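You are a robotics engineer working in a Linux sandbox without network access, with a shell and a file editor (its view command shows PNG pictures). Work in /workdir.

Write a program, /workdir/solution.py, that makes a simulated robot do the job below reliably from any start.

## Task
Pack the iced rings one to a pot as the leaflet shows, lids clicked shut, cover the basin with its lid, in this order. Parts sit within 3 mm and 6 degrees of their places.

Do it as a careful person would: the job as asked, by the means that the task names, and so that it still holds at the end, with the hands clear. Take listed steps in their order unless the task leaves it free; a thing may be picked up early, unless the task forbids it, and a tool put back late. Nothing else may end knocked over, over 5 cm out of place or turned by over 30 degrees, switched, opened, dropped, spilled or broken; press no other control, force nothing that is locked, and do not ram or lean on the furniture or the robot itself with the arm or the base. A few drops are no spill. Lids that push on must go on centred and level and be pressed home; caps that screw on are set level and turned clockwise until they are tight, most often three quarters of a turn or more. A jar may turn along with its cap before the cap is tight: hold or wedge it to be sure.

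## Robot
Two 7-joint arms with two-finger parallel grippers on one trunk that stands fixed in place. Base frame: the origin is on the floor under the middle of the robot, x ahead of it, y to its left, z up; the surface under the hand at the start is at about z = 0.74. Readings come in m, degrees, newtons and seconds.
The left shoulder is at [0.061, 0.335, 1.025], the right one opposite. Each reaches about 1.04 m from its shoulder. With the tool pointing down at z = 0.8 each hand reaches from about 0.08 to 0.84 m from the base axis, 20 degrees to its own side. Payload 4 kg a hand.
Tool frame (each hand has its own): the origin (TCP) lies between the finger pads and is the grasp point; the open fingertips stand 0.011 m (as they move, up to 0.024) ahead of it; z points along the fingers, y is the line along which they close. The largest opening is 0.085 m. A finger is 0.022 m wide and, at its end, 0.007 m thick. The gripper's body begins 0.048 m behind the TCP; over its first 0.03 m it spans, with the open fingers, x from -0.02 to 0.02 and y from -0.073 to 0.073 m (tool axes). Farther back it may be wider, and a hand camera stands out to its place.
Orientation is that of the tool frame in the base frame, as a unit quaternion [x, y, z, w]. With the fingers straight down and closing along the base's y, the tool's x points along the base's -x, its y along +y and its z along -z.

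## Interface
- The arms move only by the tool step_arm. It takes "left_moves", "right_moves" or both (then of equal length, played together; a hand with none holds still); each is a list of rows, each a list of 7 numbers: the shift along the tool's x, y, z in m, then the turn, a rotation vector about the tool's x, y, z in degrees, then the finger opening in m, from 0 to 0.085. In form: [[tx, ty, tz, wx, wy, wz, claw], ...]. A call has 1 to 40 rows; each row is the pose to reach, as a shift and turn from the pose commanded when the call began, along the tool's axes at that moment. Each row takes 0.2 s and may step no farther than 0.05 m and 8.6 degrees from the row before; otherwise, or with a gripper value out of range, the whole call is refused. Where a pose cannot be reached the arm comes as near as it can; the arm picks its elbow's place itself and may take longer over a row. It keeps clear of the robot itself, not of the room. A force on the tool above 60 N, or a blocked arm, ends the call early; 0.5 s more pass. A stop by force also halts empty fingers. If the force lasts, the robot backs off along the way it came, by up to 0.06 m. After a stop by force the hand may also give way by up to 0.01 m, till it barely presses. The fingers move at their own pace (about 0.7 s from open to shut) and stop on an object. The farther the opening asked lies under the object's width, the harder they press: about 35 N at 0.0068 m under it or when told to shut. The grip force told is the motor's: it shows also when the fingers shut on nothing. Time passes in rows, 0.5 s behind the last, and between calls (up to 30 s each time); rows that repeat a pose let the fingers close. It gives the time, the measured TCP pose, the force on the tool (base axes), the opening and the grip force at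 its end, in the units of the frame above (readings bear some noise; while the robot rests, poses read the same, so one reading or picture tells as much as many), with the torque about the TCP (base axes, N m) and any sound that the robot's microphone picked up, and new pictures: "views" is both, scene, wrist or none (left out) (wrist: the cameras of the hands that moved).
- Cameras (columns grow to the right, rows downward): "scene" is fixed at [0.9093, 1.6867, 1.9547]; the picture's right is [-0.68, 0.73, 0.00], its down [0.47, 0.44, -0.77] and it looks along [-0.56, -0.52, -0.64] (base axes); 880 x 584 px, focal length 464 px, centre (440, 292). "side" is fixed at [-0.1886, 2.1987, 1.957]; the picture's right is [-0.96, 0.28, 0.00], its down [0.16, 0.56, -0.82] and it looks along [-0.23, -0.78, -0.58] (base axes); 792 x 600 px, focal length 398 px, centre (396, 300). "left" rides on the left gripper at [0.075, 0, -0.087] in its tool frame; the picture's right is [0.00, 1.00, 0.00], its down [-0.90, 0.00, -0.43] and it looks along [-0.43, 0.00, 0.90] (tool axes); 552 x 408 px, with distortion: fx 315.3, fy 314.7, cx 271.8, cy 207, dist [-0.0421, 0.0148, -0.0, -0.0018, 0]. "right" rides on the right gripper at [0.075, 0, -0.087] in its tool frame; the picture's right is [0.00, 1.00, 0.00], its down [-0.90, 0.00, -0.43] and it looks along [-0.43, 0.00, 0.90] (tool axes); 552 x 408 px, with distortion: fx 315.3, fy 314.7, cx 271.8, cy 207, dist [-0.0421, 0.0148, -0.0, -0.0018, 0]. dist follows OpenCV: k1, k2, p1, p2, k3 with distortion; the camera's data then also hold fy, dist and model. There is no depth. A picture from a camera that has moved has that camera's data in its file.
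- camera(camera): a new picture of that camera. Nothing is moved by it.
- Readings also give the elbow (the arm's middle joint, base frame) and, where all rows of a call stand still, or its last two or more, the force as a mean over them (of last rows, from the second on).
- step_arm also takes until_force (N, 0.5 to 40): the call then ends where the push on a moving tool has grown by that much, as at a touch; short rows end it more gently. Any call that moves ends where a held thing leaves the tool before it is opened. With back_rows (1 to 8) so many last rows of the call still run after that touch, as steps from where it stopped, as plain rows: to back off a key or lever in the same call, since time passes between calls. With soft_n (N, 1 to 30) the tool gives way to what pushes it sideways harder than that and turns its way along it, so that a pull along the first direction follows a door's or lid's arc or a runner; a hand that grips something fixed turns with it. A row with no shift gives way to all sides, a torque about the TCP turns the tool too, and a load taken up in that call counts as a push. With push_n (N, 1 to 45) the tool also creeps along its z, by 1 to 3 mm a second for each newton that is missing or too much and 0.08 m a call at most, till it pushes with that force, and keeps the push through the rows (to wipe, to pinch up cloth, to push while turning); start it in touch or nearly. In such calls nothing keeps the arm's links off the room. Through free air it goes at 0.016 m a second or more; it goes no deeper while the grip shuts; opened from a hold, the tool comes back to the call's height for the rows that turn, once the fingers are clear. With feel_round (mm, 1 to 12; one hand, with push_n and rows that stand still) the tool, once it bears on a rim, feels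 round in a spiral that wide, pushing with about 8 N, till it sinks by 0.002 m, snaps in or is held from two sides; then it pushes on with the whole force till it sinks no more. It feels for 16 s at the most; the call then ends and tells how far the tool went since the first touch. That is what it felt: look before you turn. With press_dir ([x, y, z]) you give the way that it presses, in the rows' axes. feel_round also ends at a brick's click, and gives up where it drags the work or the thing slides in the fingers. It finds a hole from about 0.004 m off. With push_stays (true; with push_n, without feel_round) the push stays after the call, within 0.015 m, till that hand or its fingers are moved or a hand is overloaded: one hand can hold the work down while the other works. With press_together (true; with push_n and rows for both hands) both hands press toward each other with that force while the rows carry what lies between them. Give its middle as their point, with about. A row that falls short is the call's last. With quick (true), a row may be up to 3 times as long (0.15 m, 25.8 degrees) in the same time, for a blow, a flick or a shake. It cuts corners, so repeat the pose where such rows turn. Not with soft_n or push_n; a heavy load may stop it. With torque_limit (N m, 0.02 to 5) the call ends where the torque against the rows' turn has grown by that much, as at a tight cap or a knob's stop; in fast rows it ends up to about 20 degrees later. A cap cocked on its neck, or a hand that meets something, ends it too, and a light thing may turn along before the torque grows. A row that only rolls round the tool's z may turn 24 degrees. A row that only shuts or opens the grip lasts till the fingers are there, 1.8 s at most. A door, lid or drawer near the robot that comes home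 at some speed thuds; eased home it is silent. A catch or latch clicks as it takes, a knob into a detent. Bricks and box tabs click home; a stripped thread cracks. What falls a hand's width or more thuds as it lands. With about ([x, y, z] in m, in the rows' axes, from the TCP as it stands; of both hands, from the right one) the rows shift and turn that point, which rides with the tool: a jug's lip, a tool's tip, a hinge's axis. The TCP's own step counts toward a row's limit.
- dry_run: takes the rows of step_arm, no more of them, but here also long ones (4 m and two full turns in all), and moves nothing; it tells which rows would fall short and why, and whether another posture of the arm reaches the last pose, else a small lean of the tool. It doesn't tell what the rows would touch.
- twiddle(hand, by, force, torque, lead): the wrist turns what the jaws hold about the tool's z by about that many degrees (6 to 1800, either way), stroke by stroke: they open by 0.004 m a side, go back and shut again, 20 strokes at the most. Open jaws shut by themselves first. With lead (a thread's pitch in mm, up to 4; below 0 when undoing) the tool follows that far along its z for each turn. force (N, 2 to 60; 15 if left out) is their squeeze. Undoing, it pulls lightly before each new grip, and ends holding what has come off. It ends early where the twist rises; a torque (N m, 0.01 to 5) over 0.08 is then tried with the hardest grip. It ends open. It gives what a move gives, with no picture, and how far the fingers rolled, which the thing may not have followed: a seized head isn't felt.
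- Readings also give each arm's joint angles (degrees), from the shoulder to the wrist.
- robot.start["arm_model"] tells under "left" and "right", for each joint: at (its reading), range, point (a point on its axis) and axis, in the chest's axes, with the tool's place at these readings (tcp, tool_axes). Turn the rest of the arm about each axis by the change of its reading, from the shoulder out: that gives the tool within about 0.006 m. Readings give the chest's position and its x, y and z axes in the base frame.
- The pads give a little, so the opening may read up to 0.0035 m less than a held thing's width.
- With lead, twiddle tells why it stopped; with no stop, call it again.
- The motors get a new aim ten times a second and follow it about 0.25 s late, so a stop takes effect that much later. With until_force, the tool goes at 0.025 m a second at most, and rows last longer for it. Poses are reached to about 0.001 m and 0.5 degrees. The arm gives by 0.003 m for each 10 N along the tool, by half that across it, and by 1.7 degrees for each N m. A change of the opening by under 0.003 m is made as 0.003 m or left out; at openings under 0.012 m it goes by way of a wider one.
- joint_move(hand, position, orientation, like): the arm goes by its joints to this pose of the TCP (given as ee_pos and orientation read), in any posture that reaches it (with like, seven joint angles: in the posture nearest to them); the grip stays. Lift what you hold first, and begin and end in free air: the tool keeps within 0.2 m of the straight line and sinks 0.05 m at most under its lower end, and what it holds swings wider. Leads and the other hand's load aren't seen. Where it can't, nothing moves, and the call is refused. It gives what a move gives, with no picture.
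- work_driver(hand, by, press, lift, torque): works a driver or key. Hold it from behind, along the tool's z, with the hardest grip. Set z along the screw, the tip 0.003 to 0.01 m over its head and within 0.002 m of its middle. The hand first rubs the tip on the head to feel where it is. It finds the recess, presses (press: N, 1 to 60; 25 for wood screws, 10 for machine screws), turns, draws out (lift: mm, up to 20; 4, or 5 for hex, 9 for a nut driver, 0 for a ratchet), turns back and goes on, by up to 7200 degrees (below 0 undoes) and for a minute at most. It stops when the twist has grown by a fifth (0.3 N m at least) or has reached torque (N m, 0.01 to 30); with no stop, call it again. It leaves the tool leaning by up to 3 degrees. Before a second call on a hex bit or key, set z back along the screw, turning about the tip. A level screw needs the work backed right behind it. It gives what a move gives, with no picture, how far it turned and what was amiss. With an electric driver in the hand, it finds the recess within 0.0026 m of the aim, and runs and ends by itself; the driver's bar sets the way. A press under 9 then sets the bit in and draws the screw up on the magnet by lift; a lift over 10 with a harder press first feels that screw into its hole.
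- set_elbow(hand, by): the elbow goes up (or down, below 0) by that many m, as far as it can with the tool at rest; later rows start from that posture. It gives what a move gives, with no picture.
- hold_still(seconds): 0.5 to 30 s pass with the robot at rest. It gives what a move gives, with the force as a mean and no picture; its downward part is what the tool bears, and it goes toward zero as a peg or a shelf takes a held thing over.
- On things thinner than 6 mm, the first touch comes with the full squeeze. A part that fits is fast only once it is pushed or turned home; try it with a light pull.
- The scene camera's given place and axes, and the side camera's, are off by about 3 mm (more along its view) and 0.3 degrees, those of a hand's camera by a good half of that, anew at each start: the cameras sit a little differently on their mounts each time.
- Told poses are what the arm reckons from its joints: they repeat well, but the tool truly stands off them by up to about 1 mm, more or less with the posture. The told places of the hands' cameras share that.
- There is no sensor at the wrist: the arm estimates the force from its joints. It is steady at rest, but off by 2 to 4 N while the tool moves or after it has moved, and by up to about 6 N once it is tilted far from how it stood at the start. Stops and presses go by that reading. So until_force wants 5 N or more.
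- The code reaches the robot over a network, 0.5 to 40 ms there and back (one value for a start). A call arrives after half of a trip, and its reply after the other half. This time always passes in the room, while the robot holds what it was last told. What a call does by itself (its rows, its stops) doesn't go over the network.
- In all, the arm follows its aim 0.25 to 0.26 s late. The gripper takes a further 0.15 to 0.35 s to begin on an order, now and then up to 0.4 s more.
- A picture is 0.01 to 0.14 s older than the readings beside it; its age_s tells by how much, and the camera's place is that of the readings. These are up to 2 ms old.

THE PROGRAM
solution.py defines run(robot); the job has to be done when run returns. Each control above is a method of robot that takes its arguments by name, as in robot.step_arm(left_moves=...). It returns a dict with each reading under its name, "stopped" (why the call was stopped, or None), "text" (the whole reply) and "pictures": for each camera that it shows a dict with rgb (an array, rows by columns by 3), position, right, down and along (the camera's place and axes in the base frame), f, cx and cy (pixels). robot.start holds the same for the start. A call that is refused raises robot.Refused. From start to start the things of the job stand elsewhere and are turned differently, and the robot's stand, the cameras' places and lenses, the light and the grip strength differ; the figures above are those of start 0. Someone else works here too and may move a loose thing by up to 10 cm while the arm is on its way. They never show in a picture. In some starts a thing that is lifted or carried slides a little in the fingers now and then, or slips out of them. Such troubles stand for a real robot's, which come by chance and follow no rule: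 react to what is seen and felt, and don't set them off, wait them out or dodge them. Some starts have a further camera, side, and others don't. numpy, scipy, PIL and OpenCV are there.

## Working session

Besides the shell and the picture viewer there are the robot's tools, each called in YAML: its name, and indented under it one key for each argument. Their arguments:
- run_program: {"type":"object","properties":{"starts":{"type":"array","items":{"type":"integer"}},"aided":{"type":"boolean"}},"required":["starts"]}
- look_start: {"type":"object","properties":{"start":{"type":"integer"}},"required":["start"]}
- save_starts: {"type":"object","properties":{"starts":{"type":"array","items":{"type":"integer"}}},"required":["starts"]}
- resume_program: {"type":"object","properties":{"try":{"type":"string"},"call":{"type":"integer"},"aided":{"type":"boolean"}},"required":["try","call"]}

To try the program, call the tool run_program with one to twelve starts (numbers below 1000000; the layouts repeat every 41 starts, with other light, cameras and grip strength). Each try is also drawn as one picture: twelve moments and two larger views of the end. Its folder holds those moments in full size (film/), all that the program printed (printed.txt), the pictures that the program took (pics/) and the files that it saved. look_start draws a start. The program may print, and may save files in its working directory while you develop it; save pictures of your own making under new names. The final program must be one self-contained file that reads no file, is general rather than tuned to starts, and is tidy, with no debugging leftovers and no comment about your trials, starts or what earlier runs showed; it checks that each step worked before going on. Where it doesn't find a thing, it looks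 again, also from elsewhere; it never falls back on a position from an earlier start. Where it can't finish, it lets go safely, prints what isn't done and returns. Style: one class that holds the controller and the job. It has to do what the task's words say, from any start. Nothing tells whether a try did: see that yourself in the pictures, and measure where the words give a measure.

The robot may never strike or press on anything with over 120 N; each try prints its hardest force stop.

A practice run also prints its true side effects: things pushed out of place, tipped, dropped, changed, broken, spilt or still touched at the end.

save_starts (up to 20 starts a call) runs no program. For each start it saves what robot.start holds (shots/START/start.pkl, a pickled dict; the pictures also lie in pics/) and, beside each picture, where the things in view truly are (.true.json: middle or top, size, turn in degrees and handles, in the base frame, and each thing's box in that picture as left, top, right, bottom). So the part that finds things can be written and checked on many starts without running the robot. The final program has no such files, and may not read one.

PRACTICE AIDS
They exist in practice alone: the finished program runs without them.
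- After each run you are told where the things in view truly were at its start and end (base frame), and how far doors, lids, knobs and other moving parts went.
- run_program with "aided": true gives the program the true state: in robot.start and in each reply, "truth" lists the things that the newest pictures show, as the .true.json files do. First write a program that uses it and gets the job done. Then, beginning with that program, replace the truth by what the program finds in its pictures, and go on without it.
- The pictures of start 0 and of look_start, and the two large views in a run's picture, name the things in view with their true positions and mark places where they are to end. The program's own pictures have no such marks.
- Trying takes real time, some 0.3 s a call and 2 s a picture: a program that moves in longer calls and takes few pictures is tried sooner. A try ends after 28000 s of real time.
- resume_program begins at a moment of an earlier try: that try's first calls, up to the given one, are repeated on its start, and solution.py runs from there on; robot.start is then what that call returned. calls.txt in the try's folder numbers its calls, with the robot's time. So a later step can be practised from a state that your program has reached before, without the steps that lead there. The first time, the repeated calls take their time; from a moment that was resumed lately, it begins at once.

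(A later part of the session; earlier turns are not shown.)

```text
r t 33.5 p [ 0.5375 -0.1432  0.8429] err [ 0.2 -0.2 -1.3] ang 0.47 F [0.6, 0.0, 0.7] w 0.0851 0.0 q [ 44  32  22 116  -1  12 -27]  
r t 35.4 p [ 0.6046 -0.3209  0.8444] err [1.3 0.1 0.2] ang 0.37 F [0.2, -0.1, -0.1] w 0.0851 0.1 q [  1  33   0 111   3  12  -4]  
r t 37.3 p [ 0.6908 -0.1452  0.8299] err [-0.2  0.8  0.8] ang 0.23 F [-0.4, 0.6, -0.2] w 0.0851 0.1 q [ 27  46  12  87   0  25 -21]  
r t 39.2 p [ 0.7684 -0.3183  0.8283] err [-0.7 -0.3 -0.9] ang 0.32 F [0.5, -0.4, -0.5] w 0.0851 0.0 q [ 1 49  0 82  1 19 -2]  
r t 40.8 p [ 0.765  -0.2325  0.829 ] err [-0.2 -0.5  0.2] ang 0.28 F [1.1, 0.4, 0.2] w 0.0851 0.1 q [ 18  48  11  92  -1   1 -12]  
r t 42.1 p [ 0.8193 -0.2518  0.8799] err [ 0.3  0.2 -0.1] ang 0.13 F [0.1, -0.1, 0.6] w 0.0851 0.0 q [ 15  48  12  89   0  -6 -11]  
r t 43.4 p [ 0.8291 -0.252   0.835 ] err [0.1 0.  0. ] ang 0.13 F [-0.3, -1.0, 0.7] w 0.0851 0.2 q [ 15  54  11  88  -1 -10 -11]  
r t 46.5 p [ 0.4193 -0.2483  0.9992] err [-0.7  1.7 -0.8] ang 0.6 F [0.5, 0.0, 1.1] w 0.0851 0.1 q [ 31   4  18 113   1  53 -14]  
l t 49.2 p [0.7102 0.0896 0.9596] err [-0.6  0.1 -1. ] ang 0.36 F [1.1, 1.4, -0.3] w 0.0851 0.0 q [16 38 -6 75  6 39 -4]  
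l t 51.1 p [0.7148 0.1374 0.8477] err [ 0.7 -0.6  0.2] ang 0.3 F [0.3, 1.6, -0.4] w 0.0851 0.0 q [-23  59 -47  90  12  11  45]  
l t 54.2 p [0.6765 0.0413 0.8666] err [ 0.1 -0.1  0.3] ang 0.19 F [-0.2, -0.6, -0.2] w 0.0851 0.1 q [ 76  67  71  90 -55  28 -15]  
l t 56.7 p [0.6924 0.0959 0.7997] err [-0.7 -0.3  0. ] ang 0.43 F [-0.8, -0.2, -1.7] w 0.0851 0.1 q [ 13  52 -10 109  -7 -33  12]  
l t 59.8 p [0.6022 0.453  0.9617] err [ 0.5 -0.3  1.7] ang 0.38 F [-0.1, 2.1, 0.0] w 0.0851 0.0 q [-27  24 -14 100  -1  33  16]  
l t 61.8 p [0.6127 0.4339 0.9008] err [1.  0.6 0.8] ang 0.2 F [0.3, -1.2, 0.2] w 0.0851 0.1 q [  5  30  14 103   8  24 -31]  
l t 63.7 p [0.6071 0.4428 0.8517] err [-0.3 -0.2 -0.6] ang 0.23 F [0.3, 0.7, -0.6] w 0.0851 0.1 q [-26  35 -16 107  10  15   6]  
l t 65.2 p [0.6554 0.4079 0.8521] err [ 0.1 -0.2 -0.2] ang 0.17 F [0.3, 1.2, -1.7] w 0.0851 0.1 q [  1  37   8  99   5  20 -20]  
l t 68.1 p [0.5533 0.0657 0.9596] err [ 0.3 -0.3 -0.4] ang 0.25 F [-2.2, 0.2, -1.5] w 0.0851 0.0 q [ 20  29 -12  88   8  49  -4]  
l t 70.1 p [0.5729 0.0663 0.8496] err [-0.1  0.3 -0.4] ang 0.35 F [-0.1, -0.4, -1.3] w 0.0851 0.0 q [ 15  46 -19  78  14  54  24]

start 11: the program ran to its end; ended at 73 s after 27 calls; force stops 0; side effects: none; picture: runs/010_start11/film.png
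truly, at the start (base frame, m): filling board middle [0.615, 0.035, 0.748], turned -90.0 degrees; biscuit pot middle [0.359, -0.171, 0.756], turned 85.0 degrees; iced ring middle [0.519, 0.373, 0.75], turned 95.0 degrees; biscuit pot middle [0.355, -0.252, 0.756], turned 0.0 degrees; iced ring middle [0.628, 0.321, 0.75], turned 145.0 degrees; biscuit pot middle [0.37, -0.347, 0.756], turned -91.0 degrees; iced ring middle [0.571, 0.377, 0.75], turned -165.0 degrees; biscuit pot middle [0.451, -0.176, 0.756], turned -91.0 degrees; iced ring middle [0.472, 0.309, 0.75], turned -115.0 degrees; biscuit pot middle [0.45, -0.262, 0.756], turned -91.0 degrees; iced ring middle [0.623, 0.381, 0.75], turned -65.0 degrees; biscuit pot middle [0.449, -0.348, 0.756], turned -91.0 degrees; iced ring middle [0.524, 0.313, 0.75], turned -15.0 degrees; flavour sign middle [0.671, -0.264, 0.774], turned -91.0 degrees; pot lid middle [0.53, -0.176, 0.752], turned -91.0 degrees; pot lid middle [0.529, -0.262, 0.752], turned -91.0 degrees
truly, at the end (base frame, m): filling board middle [0.615, 0.035, 0.748], turned -90.0 degrees; biscuit pot middle [0.359, -0.171, 0.756], turned 85.0 degrees; iced ring middle [0.519, 0.373, 0.75], turned 95.0 degrees; biscuit pot middle [0.355, -0.252, 0.756], turned 0.0 degrees; iced ring middle [0.628, 0.321, 0.75], turned 145.0 degrees; biscuit pot middle [0.37, -0.347, 0.756], turned -91.0 degrees; iced ring middle [0.571, 0.377, 0.75], turned -165.0 degrees; biscuit pot middle [0.451, -0.176, 0.756], turned -91.0 degrees; iced ring middle [0.472, 0.309, 0.75], turned -115.0 degrees; biscuit pot middle [0.45, -0.262, 0.756], turned -91.0 degrees; iced ring middle [0.623, 0.381, 0.75], turned -65.0 degrees; biscuit pot middle [0.449, -0.348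, 0.756], turned -91.0 degrees; iced ring middle [0.524, 0.313, 0.75], turned -15.0 degrees; flavour sign middle [0.671, -0.264, 0.774], turned -91.0 degrees; pot lid middle [0.53, -0.176, 0.752], turned -91.0 degrees; pot lid middle [0.529, -0.262, 0.752], turned -91.0 degrees
34.1 p [ 0.4664 -0.2606  0.97  ] err [ 0.7 -1.3  0. ] ang 0.12 F [-1.4, -0.7, -1.4] w 0.0851 0.0 q [ 60   5  51 125   1  27 -12]  
r t 36.4 p [ 0.3596 -0.1711  0.8435] err [-0.4  0.7 -0.7] ang 0.26 F [-1.6, -0.6, 1.0] w 0.0851 0.0 q [ 94  37  62 131 -17  26 -64]  
r t 38.3 p [ 0.4501 -0.3494  0.8441] err [ 0.1 -0.6 -0.1] ang 0.23 F [0.0, -0.7, -2.1] w 0.0851 0.1 q [ 46  28  45 133 -10   9 -37]  
r t 40.5 p [ 0.5274 -0.1729  0.8289] err [-0.1  0.4 -0.2] ang 0.29 F [-0.7, -1.8, -1.5] w 0.0851 0.0 q [ 39  32  19 120  -2   6 -22]  
r t 42.4 p [ 0.6055 -0.3456  0.8295] err [-0.1 -0.3  0.3] ang 0.09 F [0.2, -0.5, -0.7] w 0.0851 0.1 q [ -4  34  -2 116   9  -1  -7]  
r t 44.0 p [ 0.6016 -0.259   0.8292] err [-0.1  0.3  0.4] ang 0.34 F [-0.5, -1.9, -0.4] w 0.0851 0.0 q [ 20  36  12 125  -3 -20  -9]  
r t 45.3 p [ 0.6613 -0.264   0.8797] err [ 0.3  0.  -0.3] ang 0.3 F [-1.3, -1.2, -1.8] w 0.0851 0.0 q [ 21  36  14 122  -4 -26  -8]  
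r t 46.7 p [ 0.6702 -0.2641  0.8351] err [-0.8 -0.1  0.1] ang 0.3 F [-1.2, -0.3, -1.4] w 0.0851 0.1 q [ 19  43  13 120  -4 -32 -10]  
r t 49.6 p [ 0.4197 -0.2507  1.0009] err [-0.3 -0.7  0.9] ang 0.46 F [-1.1, -1.1, -0.6] w 0.0851 0.1 q [ 63   5  54 113  -4  54  -8]  
l t 52.3 p [0.5563 0.0668 0.9601] err [-0.2  0.1 -0.5] ang 0.17 F [3.0, -1.2, 1.8] w 0.0851 0.1 q [ 20  23 -10 103   9  27  -7]  
l t 54.3 p [0.5668 0.1147 0.848 ] err [0.5 0.5 0.5] ang 0.43 F [1.8, 0.4, 3.2] w 0.0851 0.0 q [-29  52 -50 116  27  -1  33]  
l t 57.5 p [0.5158 0.023  0.8663] err [-0.2 -0.6 -0. ] ang 0.33 F [1.8, -2.0, 0.9] w 0.0851 0.0 q [ 53  37  -2 114 -93 -39  43]  
l t 60.1 p [0.5398 0.0767 0.7996] err [-0.1  1.  -0.1] ang 0.17 F [2.6, -1.3, 0.3] w 0.0851 0.1 q [ 12  51 -20 134  -8 -56  19]  
l t 62.6 p [0.5055 0.3451 0.9614] err [-0.7 -0.6  1.4] ang 0.39 F [2.0, -0.4, 3.2] w 0.0851 0.0 q [ 10   9  15 120  -9  25  11]  
l t 64.4 p [0.5165 0.3247 0.9003] err [ 0.3 -1.   0.3] ang 0.35 F [1.0, -1.2, -0.7] w 0.0851 0.1 q [ 45  24  44 120  -5  21 -32]  
l t 66.3 p [0.5196 0.3732 0.8518] err [ 0.2  0.2 -0.5] ang 0.26 F [1.6, -1.8, 0.6] w 0.0851 0.0 q [-14  25  -8 126  -3   5  11]  
l t 68.0 p [0.524  0.3133 0.8518] err [-0.3  0.2 -0.5] ang 0.09 F [2.7, -1.1, 1.1] w 0.0851 0.0 q [ 31  28  29 124 -10   9 -19]  
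l t 70.8 p [0.3944 0.0343 0.9597] err [-0.6 -0.7 -0.3] ang 0.24 F [2.8, 0.7, 2.0] w 0.0851 0.2 q [ 57  14  17 110  -2  42 -11]  
l t 72.7 p [0.4153 0.036  0.8495] err [ 0.3  1.  -0.5] ang 0.1 F [1.4, 2.3, 1.3] w 0.0851 0.1 q [ 42  31   5 105  -7  40  28]

start 14: the program ran to its end; ended at 72 s after 27 calls; force stops 0; side effects: none; picture: runs/010_start14/film.png
truly, at the start (base frame, m): filling board middle [0.628, 0.135, 0.748], turned -89.0 degrees; biscuit pot middle [0.369, -0.143, 0.756], turned -16.0 degrees; iced ring middle [0.409, 0.483, 0.75], turned 94.0 degrees; biscuit pot middle [0.353, -0.226, 0.756], turned 167.0 degrees; iced ring middle [0.517, 0.432, 0.75], turned 144.0 degrees; biscuit pot middle [0.361, -0.328, 0.756], turned -96.0 degrees; iced ring middle [0.46, 0.488, 0.75], turned -166.0 degrees; biscuit pot middle [0.457, -0.165, 0.756], turned -96.0 degrees; iced ring middle [0.361, 0.42, 0.75], turned -116.0 degrees; biscuit pot middle [0.448, -0.251, 0.756], turned -96.0 degrees; iced ring middle [0.512, 0.492, 0.75], turned -66.0 degrees; biscuit pot middle [0.44, -0.336, 0.756], turned -96.0 degrees; iced ring middle [0.413, 0.424, 0.75], turned -16.0 degrees; flavour sign middle [0.668, -0.273, 0.774], turned -96.0 degrees; pot lid middle [0.536, -0.173, 0.752], turned -96.0 degrees; pot lid middle [0.527, -0.258, 0.752], turned -96.0 degrees
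truly, at the end (base frame, m): filling board middle [0.628, 0.135, 0.748], turned -89.0 degrees; biscuit pot middle [0.369, -0.143, 0.756], turned -16.0 degrees; iced ring middle [0.409, 0.483, 0.75], turned 94.0 degrees; biscuit pot middle [0.353, -0.226, 0.756], turned 167.0 degrees; iced ring middle [0.517, 0.432, 0.75], turned 144.0 degrees; biscuit pot middle [0.361, -0.328, 0.756], turned -96.0 degrees; iced ring middle [0.46, 0.488, 0.75], turned -166.0 degrees; biscuit pot middle [0.457, -0.165, 0.756], turned -96.0 degrees; iced ring middle [0.361, 0.42, 0.75], turned -116.0 degrees; biscuit pot middle [0.448, -0.251, 0.756], turned -96.0 degrees; iced ring middle [0.512, 0.492, 0.75], turned -66.0 degrees; biscuit pot middle [0.44, -0.336, 0.756], turned -96.0 degrees; iced ring middle [0.413, 0.424, 0.75], turned -16.0 degrees; flavour sign middle [0.668, -0.273, 0.774], turned -96.0 degrees; pot lid middle [0.536, -0.173, 0.752], turned -96.0 degrees; pot lid middle [0.527, -0.258, 0.752], turned -96.0 degrees
[ 34  51  -6 115  -3 -37   7]  
r t 32.8 p [ 0.4646 -0.242   0.9692] err [-0.1 -0.5 -0.8] ang 0.28 F [-0.4, 0.4, 2.2] w 0.085 0.0 q [ 64   6  51 124   2  27 -16]  
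r t 35.0 p [ 0.3697 -0.1441  0.8443] err [-0.3 -0.3  0.1] ang 0.18 F [1.6, -1.8, 1.9] w 0.085 0.1 q [ 94  39  61 126 -17  30 -66]  
r t 37.1 p [ 0.4405 -0.337   0.8455] err [-0.5 -0.2  1.3] ang 0.17 F [0.2, -0.1, 0.5] w 0.085 0.2 q [ 51  28  48 134 -10   9 -40]  
r t 39.3 p [ 0.5278 -0.1559  0.8284] err [ 1.3 -0.4 -0.7] ang 0.36 F [0.1, 0.3, 1.9] w 0.085 0.0 q [ 43  33  22 119  -3   8 -24]  
r t 41.2 p [ 0.6045 -0.3272  0.8302] err [-0.1  0.3  1. ] ang 0.21 F [0.2, 0.0, 3.1] w 0.085 0.1 q [  1  34   1 117   8  -1  -8]  
r t 42.7 p [ 0.601  -0.2415  0.8286] err [ 0.3  0.  -0.2] ang 0.32 F [-2.1, 0.2, 3.2] w 0.085 0.1 q [ 25  37  15 125  -5 -19 -11]  
r t 44.2 p [ 0.6576 -0.2731  0.8802] err [-0.4 -0.1  0.2] ang 0.3 F [-1.8, 1.4, 3.9] w 0.085 0.1 q [ 19  36  14 122   0 -27 -11]  
r t 45.6 p [ 0.6675 -0.2727  0.8347] err [-0.5  0.3 -0.3] ang 0.42 F [-1.1, 0.6, 3.1] w 0.085 0.0 q [ 18  43  13 121  -1 -33 -11]  
r t 48.3 p [ 0.4201 -0.2496  1.0006] err [0.1 0.4 0.6] ang 0.34 F [-0.8, 1.0, 2.1] w 0.085 0.0 q [ 60   5  50 113  -3  54  -9]  
l t 50.6 p [0.5656 0.157  0.9601] err [ 0.3 -0.1 -0.5] ang 0.22 F [-1.8, -0.2, -1.0] w 0.085 0.1 q [ 18  19  -2 108   1  25   0]  
l t 52.6 p [0.5678 0.2059 0.8474] err [ 0.3  0.3 -0.1] ang 0.38 F [0.4, 0.9, -0.4] w 0.085 0.0 q [-41  51 -51 120  21  -4  40]  
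l t 55.7 p [0.5313 0.1081 0.866 ] err [-0.7 -0.1 -0.3] ang 0.17 F [0.0, 0.6, -0.8] w 0.085 0.0 q [ 33  38 -20 118 -88 -51  38]  
l t 58.0 p [0.5481 0.1635 0.8   ] err [0.7 0.1 0.3] ang 0.09 F [1.0, 0.6, -0.5] w 0.085 0.1 q [ -3  54 -28 139 -11 -63  26]  
l t 61.0 p [0.3946 0.4568 0.9594] err [-0.7  0.3 -0.6] ang 0.19 F [-0.4, 1.9, -0.8] w 0.085 0.0 q [-84   2 -52 130 -24  29  52]  
l t 64.1 p [0.4056 0.436  0.9002] err [ 0.3 -0.5  0.2] ang 0.11 F [0.8, 1.4, 0.0] w 0.085 0.0 q [-16   8  -7 138  46  13 -64]  
l t 65.9 p [0.4093 0.483  0.8517] err [-0.1  0.  -0.6] ang 0.21 F [0.6, 0.2, -0.4] w 0.085 0.0 q [-66  26 -40 136  50   4 -17]  
l t 67.9 p [0.4136 0.4241 0.8528] err [ 0.3 -0.   0.5] ang 0.23 F [-1.0, 1.6, -0.2] w 0.085 0.0 q [  0  17  15 143  24  -5 -30]  
l t 70.5 p [0.408  0.1356 0.9611] err [0.  0.6 1.1] ang 0.19 F [0.7, 0.7, -1.6] w 0.085 0.1 q [ 11  10 -21 116   5  40  -4]  
l t 72.4 p [0.4276 0.1347 0.8499] err [-0.4 -0.3 -0.1] ang 0.29 F [1.2, 0.4, 0.1] w 0.085 0.1 q [  9  29 -23 112  14  36  20]

start 16: the program ran to its end; ended at 70 s after 27 calls; force stops 0; side effects: none; picture: runs/010_start16/film.png
truly, at the start (base frame, m): filling board middle [0.72, 0.096, 0.748], turned -93.0 degrees; biscuit pot middle [0.453, -0.142, 0.756], turned 55.0 degrees; iced ring middle [0.541, 0.432, 0.75], turned 128.0 degrees; biscuit pot middle [0.475, -0.225, 0.756], turned -91.0 degrees; iced ring middle [0.66, 0.449, 0.75], turned 178.0 degrees; biscuit pot middle [0.473, -0.311, 0.756], turned -91.0 degrees; iced ring middle [0.582, 0.464, 0.75], turned -132.0 degrees; biscuit pot middle [0.556, -0.14, 0.756], turned -91.0 degrees; iced ring middle [0.537, 0.352, 0.75], turned -82.0 degrees; biscuit pot middle [0.554, -0.226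, 0.756], turned -91.0 degrees; iced ring middle [0.623, 0.496, 0.75], turned -32.0 degrees; biscuit pot middle [0.552, -0.312, 0.756], turned -91.0 degrees; iced ring middle [0.578, 0.385, 0.75], turned 18.0 degrees; flavour sign middle [0.775, -0.231, 0.774], turned -91.0 degrees; pot lid middle [0.635, -0.142, 0.752], turned -91.0 degrees; pot lid middle [0.633, -0.228, 0.752], turned -91.0 degrees
truly, at the end (base frame, m): filling board middle [0.72, 0.096, 0.748], turned -93.0 degrees; biscuit pot middle [0.453, -0.142, 0.756], turned 55.0 degrees; biscuit pot middle [0.475, -0.225, 0.756], turned -91.0 degrees; iced ring middle [0.66, 0.449, 0.75], turned 178.0 degrees; biscuit pot middle [0.473, -0.311, 0.756], turned -91.0 degrees; biscuit pot middle [0.556, -0.14, 0.756], turned -91.0 degrees; iced ring middle [0.537, 0.352, 0.75], turned -82.0 degrees; biscuit pot middle [0.554, -0.226, 0.756], turned -91.0 degrees; biscuit pot middle [0.552, -0.312, 0.756], turned -91.0 degrees; iced ring middle [0.578, 0.385, 0.75], turned 18.0 degrees; flavour sign middle [0.775, -0.231, 0.774], turned -91.0 degrees; pot lid middle [0.635, -0.142, 0.752], turned -91.0 degrees; pot lid middle [0.633, -0.228, 0.752], turned -91.0 degrees; pot lid middle [0.631, -0.314, 0.752], turned -91.0 degrees; pot lid middle [0.714, -0.143, 0.752], turned -91.0 degrees; pot lid middle [0.712, -0.229, 0.752], turned -91.0 degrees
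1 -28   0]  
r t 32.4 p [ 0.569  -0.2272  0.9687] err [-1.5 -1.2 -1.3] ang 0.3 F [0.2, -0.7, 0.4] w 0.0853 0.0 q [ 33  18  24 107  -4  31  -9]  
r t 34.3 p [ 0.4545 -0.142   0.844 ] err [ 0.2  0.  -0.2] ang 0.27 F [-1.3, 0.1, 0.1] w 0.0853 0.0 q [ 59  28  31 128  -2   6 -32]  
r t 36.2 p [ 0.5541 -0.3116  0.8435] err [ 0.8  0.4 -0.7] ang 0.41 F [-0.3, -0.3, 0.4] w 0.0853 0.0 q [  3  29   0 120   7   6  -9]  
r t 38.1 p [ 0.633  -0.1401  0.8295] err [ 0.7 -0.1  0.4] ang 0.37 F [-0.3, -0.3, 1.3] w 0.0853 0.1 q [ 32  41  14  98   2  19 -25]  
r t 40.0 p [ 0.7104 -0.3125  0.8288] err [ 0.  -0.5 -0.4] ang 0.26 F [-0.5, -0.6, -0.6] w 0.0853 0.1 q [ 2 43  0 96  5 11 -7]  
r t 41.5 p [ 0.7056 -0.2258  0.829 ] err [-0.9  0.2  0.2] ang 0.18 F [-1.2, -1.0, -0.3] w 0.0853 0.0 q [ 22  44  14 104  -1  -6 -15]  
r t 42.9 p [ 0.7655 -0.2301  0.88  ] err [0.5 0.9 0. ] ang 0.38 F [-1.1, -0.2, -1.0] w 0.0853 0.0 q [ 23  44  17 100  -1 -11 -14]  
r t 44.2 p [ 0.7753 -0.2314  0.8345] err [ 0.3 -0.4 -0.5] ang 0.26 F [-0.9, -0.3, 0.6] w 0.0853 0.0 q [ 22  50  16  99  -2 -16 -15]  
r t 46.9 p [ 0.4189 -0.2486  1.0005] err [-1.1  1.4  0.5] ang 0.55 F [-0.5, -0.6, 0.9] w 0.0853 0.0 q [ 41   4  28 113   0  54 -13]  
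l t 49.4 p [0.6573 0.1179 0.9602] err [-0.2 -0.8 -0.4] ang 0.1 F [1.4, 0.5, -2.3] w 0.0853 0.1 q [15 31 -7 88  6 33 -4]  
l t 51.3 p [0.6602 0.1675 0.8475] err [0.1 0.3 0. ] ang 0.17 F [0.8, 0.2, -1.5] w 0.0853 0.1 q [-30  55 -48 102  15   5  43]  
l t 54.5 p [0.6235 0.0706 0.8665] err [-0.2  0.5  0.2] ang 0.28 F [3.3, -0.3, -0.6] w 0.0853 0.1 q [ 81  63  71 102 -60  22  -7]  
l t 57.3 p [0.6392 0.1247 0.7996] err [-0.5 -0.4 -0.1] ang 0.3 F [0.6, 2.0, -1.1] w 0.0853 0.1 q [ 12  50 -10 121  -6 -42  11]  
l t 60.0 p [0.5376 0.4302 0.9595] err [ 0.8  0.5 -0.5] ang 0.23 F [-1.0, 1.0, -0.9] w 0.0853 0.1 q [-36  17 -24 112   1  28  13]  
l t 61.9 p [0.5473 0.4098 0.8998] err [ 0.5  0.1 -0.2] ang 0.22 F [-0.1, 1.3, 0.3] w 0.0853 0.0 q [ 14  23  21 116  10  19 -35]  
l t 63.9 p [0.5409 0.4321 0.852 ] err [-0.5  0.1 -0.3] ang 0.27 F [1.0, 1.3, -1.1] w 0.0853 0.0 q [-30  29 -18 119  12   9   4]  
l t 65.4 p [0.5786 0.3847 0.8522] err [ 0.3 -0.4 -0.1] ang 0.32 F [-0.8, 0.9, -0.7] w 0.0853 0.1 q [  8  30  13 114   4  12 -22]  
l t 67.9 p [0.5004 0.0958 0.9603] err [ 0.4 -0.2  0.3] ang 0.25 F [1.0, 0.2, -1.5] w 0.0853 0.1 q [ 20  21 -10  99   5  45  -2]  
l t 69.8 p [0.5194 0.0965 0.8498] err [-0.6  0.5 -0.2] ang 0.41 F [0.5, 0.8, -2.1] w 0.0853 0.1 q [ 14  38 -17  93  10  46  26]

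start 23: the program ran to its end; ended at 70 s after 27 calls; force stops 0; side effects: none; picture: runs/010_start23/film.png
truly, at the start (base frame, m): filling board middle [0.777, 0.121, 0.748], turned -89.0 degrees; biscuit pot middle [0.509, -0.105, 0.756], turned -87.0 degrees; iced ring middle [0.606, 0.506, 0.75], turned 105.0 degrees; biscuit pot middle [0.513, -0.191, 0.756], turned -87.0 degrees; iced ring middle [0.722, 0.475, 0.75], turned 155.0 degrees; biscuit pot middle [0.518, -0.277, 0.756], turned -87.0 degrees; iced ring middle [0.657, 0.52, 0.75], turned -155.0 degrees; biscuit pot middle [0.588, -0.101, 0.756], turned -87.0 degrees; iced ring middle [0.571, 0.435, 0.75], turned -105.0 degrees; biscuit pot middle [0.592, -0.187, 0.756], turned -87.0 degrees; iced ring middle [0.707, 0.533, 0.75], turned -55.0 degrees; biscuit pot middle [0.597, -0.273, 0.756], turned -87.0 degrees; iced ring middle [0.621, 0.448, 0.75], turned -5.0 degrees; flavour sign middle [0.813, -0.175, 0.774], turned -87.0 degrees; pot lid middle [0.667, -0.097, 0.752], turned -87.0 degrees; pot lid middle [0.671, -0.183, 0.752], turned -87.0 degrees
truly, at the end (base frame, m): filling board middle [0.777, 0.121, 0.748], turned -89.0 degrees; biscuit pot middle [0.509, -0.105, 0.756], turned -87.0 degrees; biscuit pot middle [0.513, -0.191, 0.756], turned -87.0 degrees; biscuit pot middle [0.518, -0.277, 0.756], turned -87.0 degrees; biscuit pot middle [0.588, -0.101, 0.756], turned -87.0 degrees; biscuit pot middle [0.592, -0.187, 0.756], turned -87.0 degrees; biscuit pot middle [0.597, -0.273, 0.756], turned -87.0 degrees; flavour sign middle [0.813, -0.175, 0.774], turned -87.0 degrees; pot lid middle [0.667, -0.097, 0.752], turned -87.0 degrees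; pot lid middle [0.671, -0.183, 0.752], turned -87.0 degrees; pot lid middle [0.676, -0.269, 0.752], turned -87.0 degrees; pot lid middle [0.79, -0.087, 0.752], turned -91.0 degrees; pot lid middle [0.75, -0.178, 0.752], turned -87.0 degrees; pot lid middle [0.755, -0.264, 0.752], turned -87.0 degrees; shallow blue basin middle [0.639, 0.484, 0.769], turned 105.0 degrees; wide blue lid middle [0.578, 0.192, 0.764], turned -91.0 degrees
  92   5 -20  -6]  
r t 31.9 p [ 0.6127 -0.1889  0.97  ] err [-0.1  0.1  0. ] ang 0.15 F [-0.6, 0.7, 0.4] w 0.0852 0.0 q [ 32  24  19  97  -2  35 -15]  
r t 33.8 p [ 0.51   -0.1052  0.8438] err [-0.3 -0.2 -0.4] ang 0.12 F [-0.4, -0.3, 0.1] w 0.0852 0.1 q [ 53  32  25 116   1  13 -35]  
r t 35.8 p [ 0.5992 -0.2734  0.8445] err [ 0.9 -0.4  0.3] ang 0.13 F [-0.8, 0.7, -0.6] w 0.0852 0.0 q [ 11  33   4 111   4  11 -12]  
r t 37.7 p [ 0.6749 -0.102   0.8288] err [ 0.2  1.  -0.3] ang 0.07 F [0.4, 0.3, -0.2] w 0.0852 0.0 q [ 33  46  14  87   1  25 -26]  
r t 39.6 p [ 0.7527 -0.2753  0.8301] err [-0.  -0.3  0.9] ang 0.23 F [0.2, 1.2, 0.6] w 0.0852 0.0 q [ 8 47  3 85  3 18 -8]  
r t 41.1 p [ 0.7484 -0.1892  0.8284] err [-0.5 -0.2 -0.4] ang 0.35 F [1.0, 1.6, 0.2] w 0.0852 0.2 q [ 26  48  17  94  -1   1 -19]  
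r t 42.5 p [ 0.8034 -0.1745  0.8799] err [ 0.4  0.5 -0.1] ang 0.27 F [-0.7, 1.4, 0.7] w 0.0852 0.2 q [ 30  49  22  89  -2  -4 -20]  
r t 43.8 p [ 0.8125 -0.175   0.8351] err [-0.5  0.   0.1] ang 0.27 F [-0.5, 1.4, 1.5] w 0.0852 0.1 q [ 29  54  21  88  -3  -8 -20]  
r t 46.7 p [ 0.4194 -0.2485  0.9993] err [-0.6  1.5 -0.7] ang 0.42 F [-0.5, 0.5, -0.6] w 0.0852 0.1 q [ 42   4  29 113   0  54 -13]  
l t 49.5 p [0.7139 0.1405 0.9603] err [ 0.6  0.5 -0.3] ang 0.5 F [-0.9, -0.2, -1.2] w 0.0852 0.1 q [13 36 -5 78  5 37 -3]  
l t 51.4 p [0.7128 0.188  0.847 ] err [-0.3 -0.6 -0.5] ang 0.27 F [0.9, 0.7, -1.9] w 0.0852 0.1 q [-28  57 -46  94  11  10  45]  
l t 54.6 p [0.6825 0.09   0.8669] err [0.1 0.4 0.6] ang 0.44 F [0.0, 2.1, -2.1] w 0.0852 0.1 q [ 73  66  71  93 -57  27 -12]  
l t 57.1 p [0.6946 0.1458 0.7993] err [-0.5  0.3 -0.4] ang 0.39 F [3.1, 0.8, -3.3] w 0.0852 0.1 q [  8  52 -11 112  -7 -36  13]  
l t 60.0 p [0.5987 0.4869 0.9606] err [1.4 0.7 0.6] ang 0.42 F [0.8, 0.1, -1.2] w 0.0852 0.1 q [-36  26 -21  98   1  34  18]  
l t 62.0 p [0.6079 0.4654 0.9003] err [ 0.6 -0.8  0.3] ang 0.05 F [0.1, 1.3, -3.3] w 0.0852 0.0 q [ -3  29   9 103  10  24 -28]  
l t 63.7 p [0.6061 0.5068 0.8522] err [-0.3  0.8 -0.1] ang 0.26 F [0.9, 0.3, -0.4] w 0.0852 0.2 q [-38  38 -22 103  12  19  12]  
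l t 65.2 p [0.6216 0.4476 0.8525] err [ 0.3 -0.5  0.2] ang 0.2 F [-0.4, 0.3, -1.4] w 0.0852 0.0 q [ -7  35   4 105   8  16 -17]  
l t 68.0 p [0.5567 0.1208 0.9592] err [-0.3 -0.2 -0.8] ang 0.08 F [-0.1, 1.2, -0.6] w 0.0852 0.0 q [ 10  27 -18  92   9  48   1]  
l t 69.9 p [0.5767 0.1216 0.8502] err [-0.3  0.6  0.2] ang 0.4 F [-1.2, 0.2, -2.5] w 0.0852 0.0 q [  6  44 -24  83  18  52  26]

start 25: the program ran to its end; ended at 71 s after 27 calls; force stops 0; side effects: none; picture: runs/010_start25/film.png
truly, at the start (base frame, m): filling board middle [0.715, 0.035, 0.748], turned -90.0 degrees; biscuit pot middle [0.464, -0.211, 0.756], turned -89.0 degrees; iced ring middle [0.659, 0.33, 0.75], turned -175.0 degrees; biscuit pot middle [0.466, -0.297, 0.756], turned -89.0 degrees; iced ring middle [0.71, 0.438, 0.75], turned -125.0 degrees; biscuit pot middle [0.453, -0.394, 0.756], turned 125.0 degrees; iced ring middle [0.655, 0.382, 0.75], turned -75.0 degrees; biscuit pot middle [0.543, -0.21, 0.756], turned -89.0 degrees; iced ring middle [0.723, 0.283, 0.75], turned -25.0 degrees; biscuit pot middle [0.545, -0.296, 0.756], turned -89.0 degrees; iced ring middle [0.651, 0.434, 0.75], turned 25.0 degrees; biscuit pot middle [0.547, -0.382, 0.756], turned -89.0 degrees; iced ring middle [0.719, 0.335, 0.75], turned 75.0 degrees; flavour sign middle [0.766, -0.291, 0.774], turned -89.0 degrees; pot lid middle [0.622, -0.208, 0.752], turned -89.0 degrees; pot lid middle [0.624, -0.294, 0.752], turned -89.0 degrees
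truly, at the end (base frame, m): filling board middle [0.715, 0.035, 0.748], turned -90.0 degrees; biscuit pot middle [0.464, -0.211, 0.756], turned -89.0 degrees; iced ring middle [0.659, 0.33, 0.75], turned -175.0 degrees; biscuit pot middle [0.466, -0.297, 0.756], turned -89.0 degrees; iced ring middle [0.71, 0.438, 0.75], turned -125.0 degrees; biscuit pot middle [0.453, -0.394, 0.756], turned 125.0 degrees; iced ring middle [0.655, 0.382, 0.75], turned -75.0 degrees; biscuit pot middle [0.543, -0.21, 0.756], turned -89.0 degrees; iced ring middle [0.723, 0.283, 0.75], turned -25.0 degrees; biscuit pot middle [0.545, -0.296, 0.756], turned -89.0 degrees; iced ring middle [0.651, 0.434, 0.75], turned 25.0 degrees; biscuit pot middle [0.547, -0.382, 0.756], turned -89.0 degrees; iced ring middle [0.719, 0.335, 0.75], turned 75.0 degrees; flavour sign middle [0.766, -0.291, 0.774], turned -89.0 degrees; pot lid middle [0.622, -0.208, 0.752], turned -89.0 degrees; pot lid middle [0.624, -0.294, 0.752], turned -89.0 degrees
5 112  -2 -34   6]  
r t 33.4 p [ 0.5629 -0.2988  0.9686] err [-0.1 -0.5 -1.4] ang 0.23 F [0.2, 1.4, 0.3] w 0.0852 0.0 q [ 14  16  12 110  -5  29   0]  
r t 35.3 p [ 0.4656 -0.2116  0.844 ] err [ 0.3 -0.6 -0.2] ang 0.18 F [-0.1, 1.0, 0.9] w 0.0852 0.0 q [ 40  24  22 132  -1   1 -21]  
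r t 37.2 p [ 0.5486 -0.3818  0.8447] err [0.3 0.2 0.5] ang 0.13 F [-0.8, 2.2, -0.3] w 0.0852 0.1 q [-15  29  -9 120  11   6  -3]  
r t 39.1 p [ 0.6242 -0.2115  0.829 ] err [-0.6  0.8 -0.1] ang 0.24 F [-1.0, 0.6, 0.4] w 0.0852 0.1 q [ 21  38   9 105   5  14 -20]  
r t 41.1 p [ 0.7032 -0.3844  0.8281] err [ 0.3 -0.1 -1.1] ang 0.33 F [-0.5, 0.2, 0.1] w 0.0852 0.0 q [-12  43  -8  96   9  12   0]  
r t 42.6 p [ 0.6997 -0.2985  0.8293] err [ 0.7 -0.2  0.5] ang 0.17 F [-0.9, 0.2, 0.3] w 0.0852 0.1 q [  8  42   5 107   3  -9  -8]  
r t 43.9 p [ 0.7558 -0.2905  0.88  ] err [-0.2  0.5  0. ] ang 0.17 F [-1.4, 0.5, 0.2] w 0.0852 0.1 q [ 10  42   8 104   1 -15  -8]  
r t 45.2 p [ 0.7655 -0.2917  0.8347] err [-0.5 -0.7 -0.3] ang 0.42 F [0.4, 0.1, 0.7] w 0.0852 0.1 q [  9  48   7 102   1 -20  -8]  
r t 48.2 p [ 0.4197 -0.2487  1.0005] err [-0.3  1.3  0.5] ang 0.19 F [-0.5, 1.5, -1.4] w 0.0852 0.1 q [ 34   4  21 112   1  54 -14]  
l t 50.9 p [0.6558 0.0627 0.9611] err [ 1.2 -0.   0.5] ang 0.35 F [1.1, 2.7, -0.3] w 0.0852 0.2 q [ 15  34 -14  84  14  35 -10]  
l t 52.9 p [0.661  0.111  0.8476] err [-0.2  0.2  0.1] ang 0.28 F [0.6, -0.6, 0.8] w 0.0852 0.0 q [-25  57 -50  99  24   8  34]  
l t 56.0 p [0.6167 0.0169 0.8658] err [-0.2 -0.2 -0.5] ang 0.14 F [0.1, -1.5, 0.3] w 0.0852 0.3 q [ 83  62  68  98 -53  22 -14]  
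l t 58.4 p [0.6378 0.0707 0.8006] err [0.5 0.1 0.9] ang 0.38 F [-0.1, 0.0, 0.4] w 0.0852 0.1 q [ 20  50  -5 118  -3 -40   6]  
l t 61.1 p [0.6365 0.3665 0.9604] err [ 0.3 -0.5  0.4] ang 0.15 F [-0.4, -1.6, -1.6] w 0.0852 0.0 q [-8 25 -4 97  0 33  4]  
l t 62.8 p [0.6461 0.3475 0.8992] err [-0.1  0.5 -0.8] ang 0.13 F [-0.4, -1.5, -1.4] w 0.0852 0.1 q [ 21  34  23  97   2  30 -36]  
l t 64.6 p [0.6595 0.3301 0.8529] err [0.1 0.1 0.6] ang 0.23 F [-0.6, -1.6, 0.7] w 0.0852 0.1 q [ -2  37  -2 100   4  19  -3]  
l t 66.1 p [0.7192 0.3348 0.8517] err [-0.1 -0.3 -0.6] ang 0.28 F [-1.6, -0.9, 0.9] w 0.0852 0.1 q [ 13  44  14  85   0  28 -24]  
l t 69.0 p [0.4961 0.0354 0.9617] err [1.1 0.4 1.7] ang 0.2 F [-0.1, -0.8, -0.1] w 0.0852 0.1 q [31 24 -6 94  5 47 -8]  
l t 71.0 p [0.5143 0.0352 0.8491] err [-0.7  0.2 -0.9] ang 0.39 F [0.5, -0.4, -0.4] w 0.0852 0.0 q [ 23  41 -14  88   9  48  21]

start 32: the program ran to its end; ended at 74 s after 27 calls; force stops 0; side effects: none; picture: runs/010_start32/film.png
truly, at the start (base frame, m): filling board middle [0.665, 0.041, 0.748], turned -91.0 degrees; biscuit pot middle [0.397, -0.216, 0.756], turned 130.0 degrees; iced ring middle [0.652, 0.392, 0.75], turned -87.0 degrees; biscuit pot middle [0.412, -0.316, 0.756], turned 128.0 degrees; iced ring middle [0.544, 0.446, 0.75], turned -37.0 degrees; biscuit pot middle [0.441, -0.389, 0.756], turned -82.0 degrees; iced ring middle [0.6, 0.389, 0.75], turned 13.0 degrees; biscuit pot middle [0.496, -0.208, 0.756], turned -82.0 degrees; iced ring middle [0.7, 0.455, 0.75], turned 63.0 degrees; biscuit pot middle [0.508, -0.293, 0.756], turned -82.0 degrees; iced ring middle [0.548, 0.386, 0.75], turned 113.0 degrees; biscuit pot middle [0.519, -0.378, 0.756],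 turned -82.0 degrees; iced ring middle [0.648, 0.452, 0.75], turned 163.0 degrees; flavour sign middle [0.727, -0.263, 0.774], turned -82.0 degrees; pot lid middle [0.574, -0.197, 0.752], turned -82.0 degrees; pot lid middle [0.586, -0.282, 0.752], turned -82.0 degrees
truly, at the end (base frame, m): filling board middle [0.665, 0.041, 0.748], turned -91.0 degrees; biscuit pot middle [0.397, -0.216, 0.756], turned 130.0 degrees; iced ring middle [0.652, 0.392, 0.75], turned -87.0 degrees; biscuit pot middle [0.412, -0.316, 0.756], turned 128.0 degrees; iced ring middle [0.544, 0.446, 0.75], turned -37.0 degrees; biscuit pot middle [0.441, -0.389, 0.756], turned -82.0 degrees; iced ring middle [0.6, 0.389, 0.75], turned 13.0 degrees; biscuit pot middle [0.496, -0.208, 0.756], turned -82.0 degrees; iced ring middle [0.7, 0.455, 0.75], turned 63.0 degrees; biscuit pot middle [0.508, -0.293, 0.756], turned -82.0 degrees; iced ring middle [0.548, 0.386, 0.75], turned 113.0 degrees; biscuit pot middle [0.519, -0.378, 0.756], turned -82.0 degrees; iced ring middle [0.648, 0.452, 0.75], turned 163.0 degrees; flavour sign middle [0.727, -0.263, 0.774], turned -82.0 degrees; pot lid middle [0.574, -0.197, 0.752], turned -82.0 degrees; pot lid middle [0.586, -0.282, 0.752], turned -82.0 degrees
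  6]  
r t 33.5 p [ 0.5209 -0.3007  0.9702] err [-1.3 -0.7  0.2] ang 0.17 F [0.4, 0.5, 0.2] w 0.0851 0.1 q [ 21  11  19 117  -5  28   0]  
r t 35.8 p [ 0.3983 -0.2166  0.844 ] err [ 0.3  0.2 -0.2] ang 0.44 F [0.1, -0.5, -0.3] w 0.0851 0.0 q [ 80  33  56 131 -10  20 -62]  
r t 38.4 p [ 0.5203 -0.3787  0.8443] err [-0.  -0.7  0.1] ang 0.37 F [0.6, 0.3, 0.7] w 0.0851 0.0 q [-17  27 -11 126  21   3 -12]  
r t 40.4 p [ 0.5841 -0.2137  0.8287] err [ 0.1  0.3 -0.4] ang 0.27 F [0.2, -0.1, 0.6] w 0.0851 0.0 q [ 23  34   9 113  11   9 -27]  
r t 42.3 p [ 0.6614 -0.3869  0.8288] err [-0.7 -0.9 -0.4] ang 0.23 F [-0.5, 0.8, 1.2] w 0.0851 0.1 q [-14  40  -9 105  17   6  -9]  
r t 43.9 p [ 0.6587 -0.3001  0.8294] err [ 0.5 -0.1  0.6] ang 0.41 F [0.5, -0.4, 1.9] w 0.0851 0.0 q [  9  39   7 115   5 -14 -10]  
r t 45.4 p [ 0.7167 -0.2623  0.8802] err [-0.3  0.7  0.2] ang 0.33 F [-1.4, -1.0, 2.3] w 0.0851 0.2 q [ 18  40  13 111  -2 -20 -10]  
r t 46.8 p [ 0.7266 -0.2633  0.8346] err [-0.4 -0.3 -0.4] ang 0.27 F [0.0, 0.2, 3.1] w 0.0851 0.0 q [ 17  46  12 109  -2 -24 -10]  
r t 49.6 p [ 0.4198 -0.2512  1.0003] err [-0.2 -1.2  0.3] ang 0.4 F [0.4, 0.6, 0.7] w 0.0851 0.0 q [ 45   4  33 113  -1  54 -11]  
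l t 52.3 p [0.6054 0.0696 0.9613] err [ 0.2 -0.5  0.7] ang 0.32 F [0.9, -0.1, 1.4] w 0.0851 0.1 q [19 28 -9 94  9 30 -6]  
l t 54.3 p [0.6131 0.1176 0.847 ] err [ 0.2 -0.5 -0.5] ang 0.21 F [-0.6, -1.1, 1.8] w 0.0851 0.0 q [-27  54 -49 108  20   2  39]  
l t 57.6 p [0.5659 0.0253 0.8666] err [-0.7 -0.   0.3] ang 0.26 F [1.2, -0.6, 2.3] w 0.0851 0.1 q [  52   40    5  106 -100  -35   52]  
l t 60.3 p [0.5886 0.0788 0.7993] err [ 0.4  0.4 -0.4] ang 0.42 F [0.7, -1.9, 1.2] w 0.0851 0.0 q [ 13  50 -17 126  -8 -48  16]  
l t 63.3 p [0.5645 0.4194 0.9614] err [-0.8 -0.6  1.4] ang 0.29 F [1.9, -1.5, 2.1] w 0.0851 0.0 q [-24  18 -13 108  -3  29  14]  
l t 65.2 p [0.5759 0.4    0.9001] err [0.6 0.  0.1] ang 0.27 F [1.7, -1.9, 2.1] w 0.0851 0.1 q [ 12  26  18 111  12  22 -38]  
l t 67.0 p [0.6522 0.392  0.8528] err [-0.2  0.   0.5] ang 0.13 F [1.9, -0.8, 2.5] w 0.0851 0.0 q [-15  37 -11 100  12  18  -2]  
l t 68.5 p [0.6486 0.4524 0.8513] err [ 0.3  0.3 -1. ] ang 0.23 F [-0.1, 0.2, 2.2] w 0.0851 0.1 q [ -8  37   3  99   8  19 -17]  
l t 71.9 p [0.4458 0.0407 0.9603] err [ 0.8 -0.3  0.3] ang 0.35 F [1.5, -1.6, 1.6] w 0.0851 0.0 q [ 26  20 -15 103  11  44 -18]  
l t 73.9 p [0.4644 0.0409 0.8503] err [-0.6 -0.1  0.3] ang 0.22 F [-1.2, -1.5, 1.4] w 0.0851 0.1 q [ 20  37 -22  97  16  44  12]

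start 33: the program ran to its end; ended at 70 s after 27 calls; force stops 0; side effects: none; picture: runs/010_start33/film.png
truly, at the start (base frame, m): filling board middle [0.773, 0.05, 0.748], turned -86.0 degrees; biscuit pot middle [0.531, -0.16, 0.756], turned -89.0 degrees; iced ring middle [0.58, 0.435, 0.75], turned 163.0 degrees; biscuit pot middle [0.533, -0.246, 0.756], turned -89.0 degrees; iced ring middle [0.668, 0.517, 0.75], turned -147.0 degrees; biscuit pot middle [0.518, -0.344, 0.756], turned 176.0 degrees; iced ring middle [0.595, 0.484, 0.75], turned -97.0 degrees; biscuit pot middle [0.612, -0.166, 0.756], turned -71.0 degrees; iced ring middle [0.622, 0.367, 0.75], turned -47.0 degrees; biscuit pot middle [0.612, -0.244, 0.756], turned -89.0 degrees; iced ring middle [0.611, 0.534, 0.75], turned 3.0 degrees; biscuit pot middle [0.614, -0.33, 0.756], turned -89.0 degrees; iced ring middle [0.638, 0.417, 0.75], turned 53.0 degrees; flavour sign middle [0.833, -0.239, 0.774], turned -89.0 degrees; pot lid middle [0.689, -0.156, 0.752], turned -89.0 degrees; pot lid middle [0.691, -0.242, 0.752], turned -89.0 degrees
truly, at the end (base frame, m): filling board middle [0.773, 0.05, 0.748], turned -86.0 degrees; biscuit pot middle [0.531, -0.16, 0.756], turned -89.0 degrees; iced ring middle [0.58, 0.435, 0.75], turned 163.0 degrees; biscuit pot middle [0.533, -0.246, 0.756], turned -89.0 degrees; iced ring middle [0.668, 0.517, 0.75], turned -147.0 degrees; biscuit pot middle [0.518, -0.344, 0.756], turned 176.0 degrees; iced ring middle [0.595, 0.484, 0.75], turned -97.0 degrees; biscuit pot middle [0.612, -0.166, 0.756], turned -71.0 degrees; iced ring middle [0.622, 0.367, 0.75], turned -47.0 degrees; biscuit pot middle [0.612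, -0.244, 0.756], turned -89.0 degrees; iced ring middle [0.611, 0.534, 0.75], turned 3.0 degrees; biscuit pot middle [0.614, -0.33, 0.756], turned -89.0 degrees; iced ring middle [0.638, 0.417, 0.75], turned 53.0 degrees; flavour sign middle [0.833, -0.239, 0.774], turned -89.0 degrees; pot lid middle [0.689, -0.156, 0.752], turned -89.0 degrees; pot lid middle [0.691, -0.242, 0.752], turned -89.0 degrees
100   1 -26  -1]  
r t 31.1 p [ 0.6303 -0.2484  0.9699] err [ 0.3 -0.1 -0.1] ang 0.25 F [0.6, 0.4, -1.3] w 0.0851 0.0 q [20 24 13 96 -3 35 -7]  
r t 33.1 p [ 0.5328 -0.1603  0.8439] err [ 0.5 -0.3 -0.3] ang 0.47 F [0.3, 0.3, -0.4] w 0.0851 0.0 q [ 42  31  21 118   0  10 -25]  
r t 35.0 p [ 0.6145 -0.3304  0.8439] err [-0.8 -0.4 -0.3] ang 0.29 F [0.6, 0.7, -1.9] w 0.0851 0.0 q [ -1  34  -1 109   3  13  -3]  
r t 36.9 p [ 0.6919 -0.1621  0.8286] err [ 0.1  0.2 -0.5] ang 0.29 F [0.6, 0.1, -1.5] w 0.0851 0.0 q [ 25  45  11  88   1  24 -20]  
r t 38.8 p [ 0.7709 -0.3337  0.8299] err [1.  0.6 0.7] ang 0.21 F [-0.2, 1.3, -1.6] w 0.0851 0.2 q [-1 49 -1 82  2 19 -1]  
r t 40.4 p [ 0.7658 -0.2486  0.8292] err [-0.2 -0.3  0.4] ang 0.34 F [0.1, 0.0, -1.6] w 0.0851 0.1 q [ 14  48   9  93  -1   0 -10]  
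r t 41.7 p [ 0.8229 -0.2394  0.8797] err [-0.1 -0.4 -0.3] ang 0.42 F [-1.0, 1.0, -2.4] w 0.0851 0.1 q [ 17  49  13  88  -2  -5 -11]  
r t 43.0 p [ 0.833  -0.2391  0.8354] err [ 0.  -0.1  0.4] ang 0.31 F [0.2, -0.1, -0.9] w 0.0851 0.0 q [ 17  54  13  86  -3  -8 -11]  
r t 46.1 p [ 0.4196 -0.2509  0.9989] err [-0.4 -0.9 -1.1] ang 0.49 F [1.5, 0.5, -1.4] w 0.0851 0.1 q [ 33   4  20 113   1  53 -14]  
l t 49.0 p [0.7109 0.0747 0.9596] err [-0.4 -0.  -1. ] ang 0.19 F [1.9, -4.5, 0.9] w 0.0851 0.0 q [18 39 -7 73  7 40 -4]  
l t 50.9 p [0.7158 0.1226 0.8481] err [ 0.3 -0.5  0.6] ang 0.22 F [-0.6, -2.8, -0.6] w 0.0851 0.1 q [-22  59 -46  89  12  12  44]  
l t 54.0 p [0.6755 0.0275 0.8661] err [-0.4  0.2 -0.2] ang 0.47 F [0.8, -2.6, -1.5] w 0.0851 0.0 q [ 75  66  69  89 -51  27 -17]  
l t 56.5 p [0.693  0.0812 0.8003] err [-0.7 -0.6  0.6] ang 0.35 F [1.0, -2.0, -0.8] w 0.0851 0.1 q [ 13  52 -12 108 -10 -32  16]  
l t 59.7 p [0.5692 0.4602 0.9601] err [0.2 1.2 0.1] ang 0.54 F [0.9, -2.4, 0.9] w 0.0851 0.2 q [-32  21 -17 105  -4  30  21]  
l t 61.6 p [0.5796 0.4383 0.8992] err [ 0.6 -0.7 -0.8] ang 0.34 F [1.3, -1.9, -0.2] w 0.0851 0.1 q [  5  26  15 110   9  22 -31]  
l t 63.5 p [0.5802 0.4357 0.853 ] err [-0.2  0.7  0.7] ang 0.27 F [2.1, -2.1, 0.6] w 0.0851 0.1 q [-27  32 -16 112  11  12   5]  
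l t 65.0 p [0.6388 0.4169 0.8522] err [ 0.5 -0.2 -0.1] ang 0.36 F [0.5, -1.7, -0.9] w 0.0851 0.1 q [ -1  36   7 102   5  18 -19]  
l t 68.0 p [0.5508 0.0503 0.9588] err [-2.2  0.3 -1.2] ang 0.42 F [-0.7, -1.3, -0.7] w 0.0851 0.0 q [ 22  29 -12  87   8  50  -6]  
l t 69.9 p [0.5736 0.0498 0.8505] err [ 0.6 -0.2  0.5] ang 0.22 F [1.2, -2.9, 1.2] w 0.0851 0.0 q [ 17  46 -19  77  14  55  23]

start 34: the program ran to its end; ended at 71 s after 27 calls; force stops 0; side effects: none; picture: runs/010_start34/film.png
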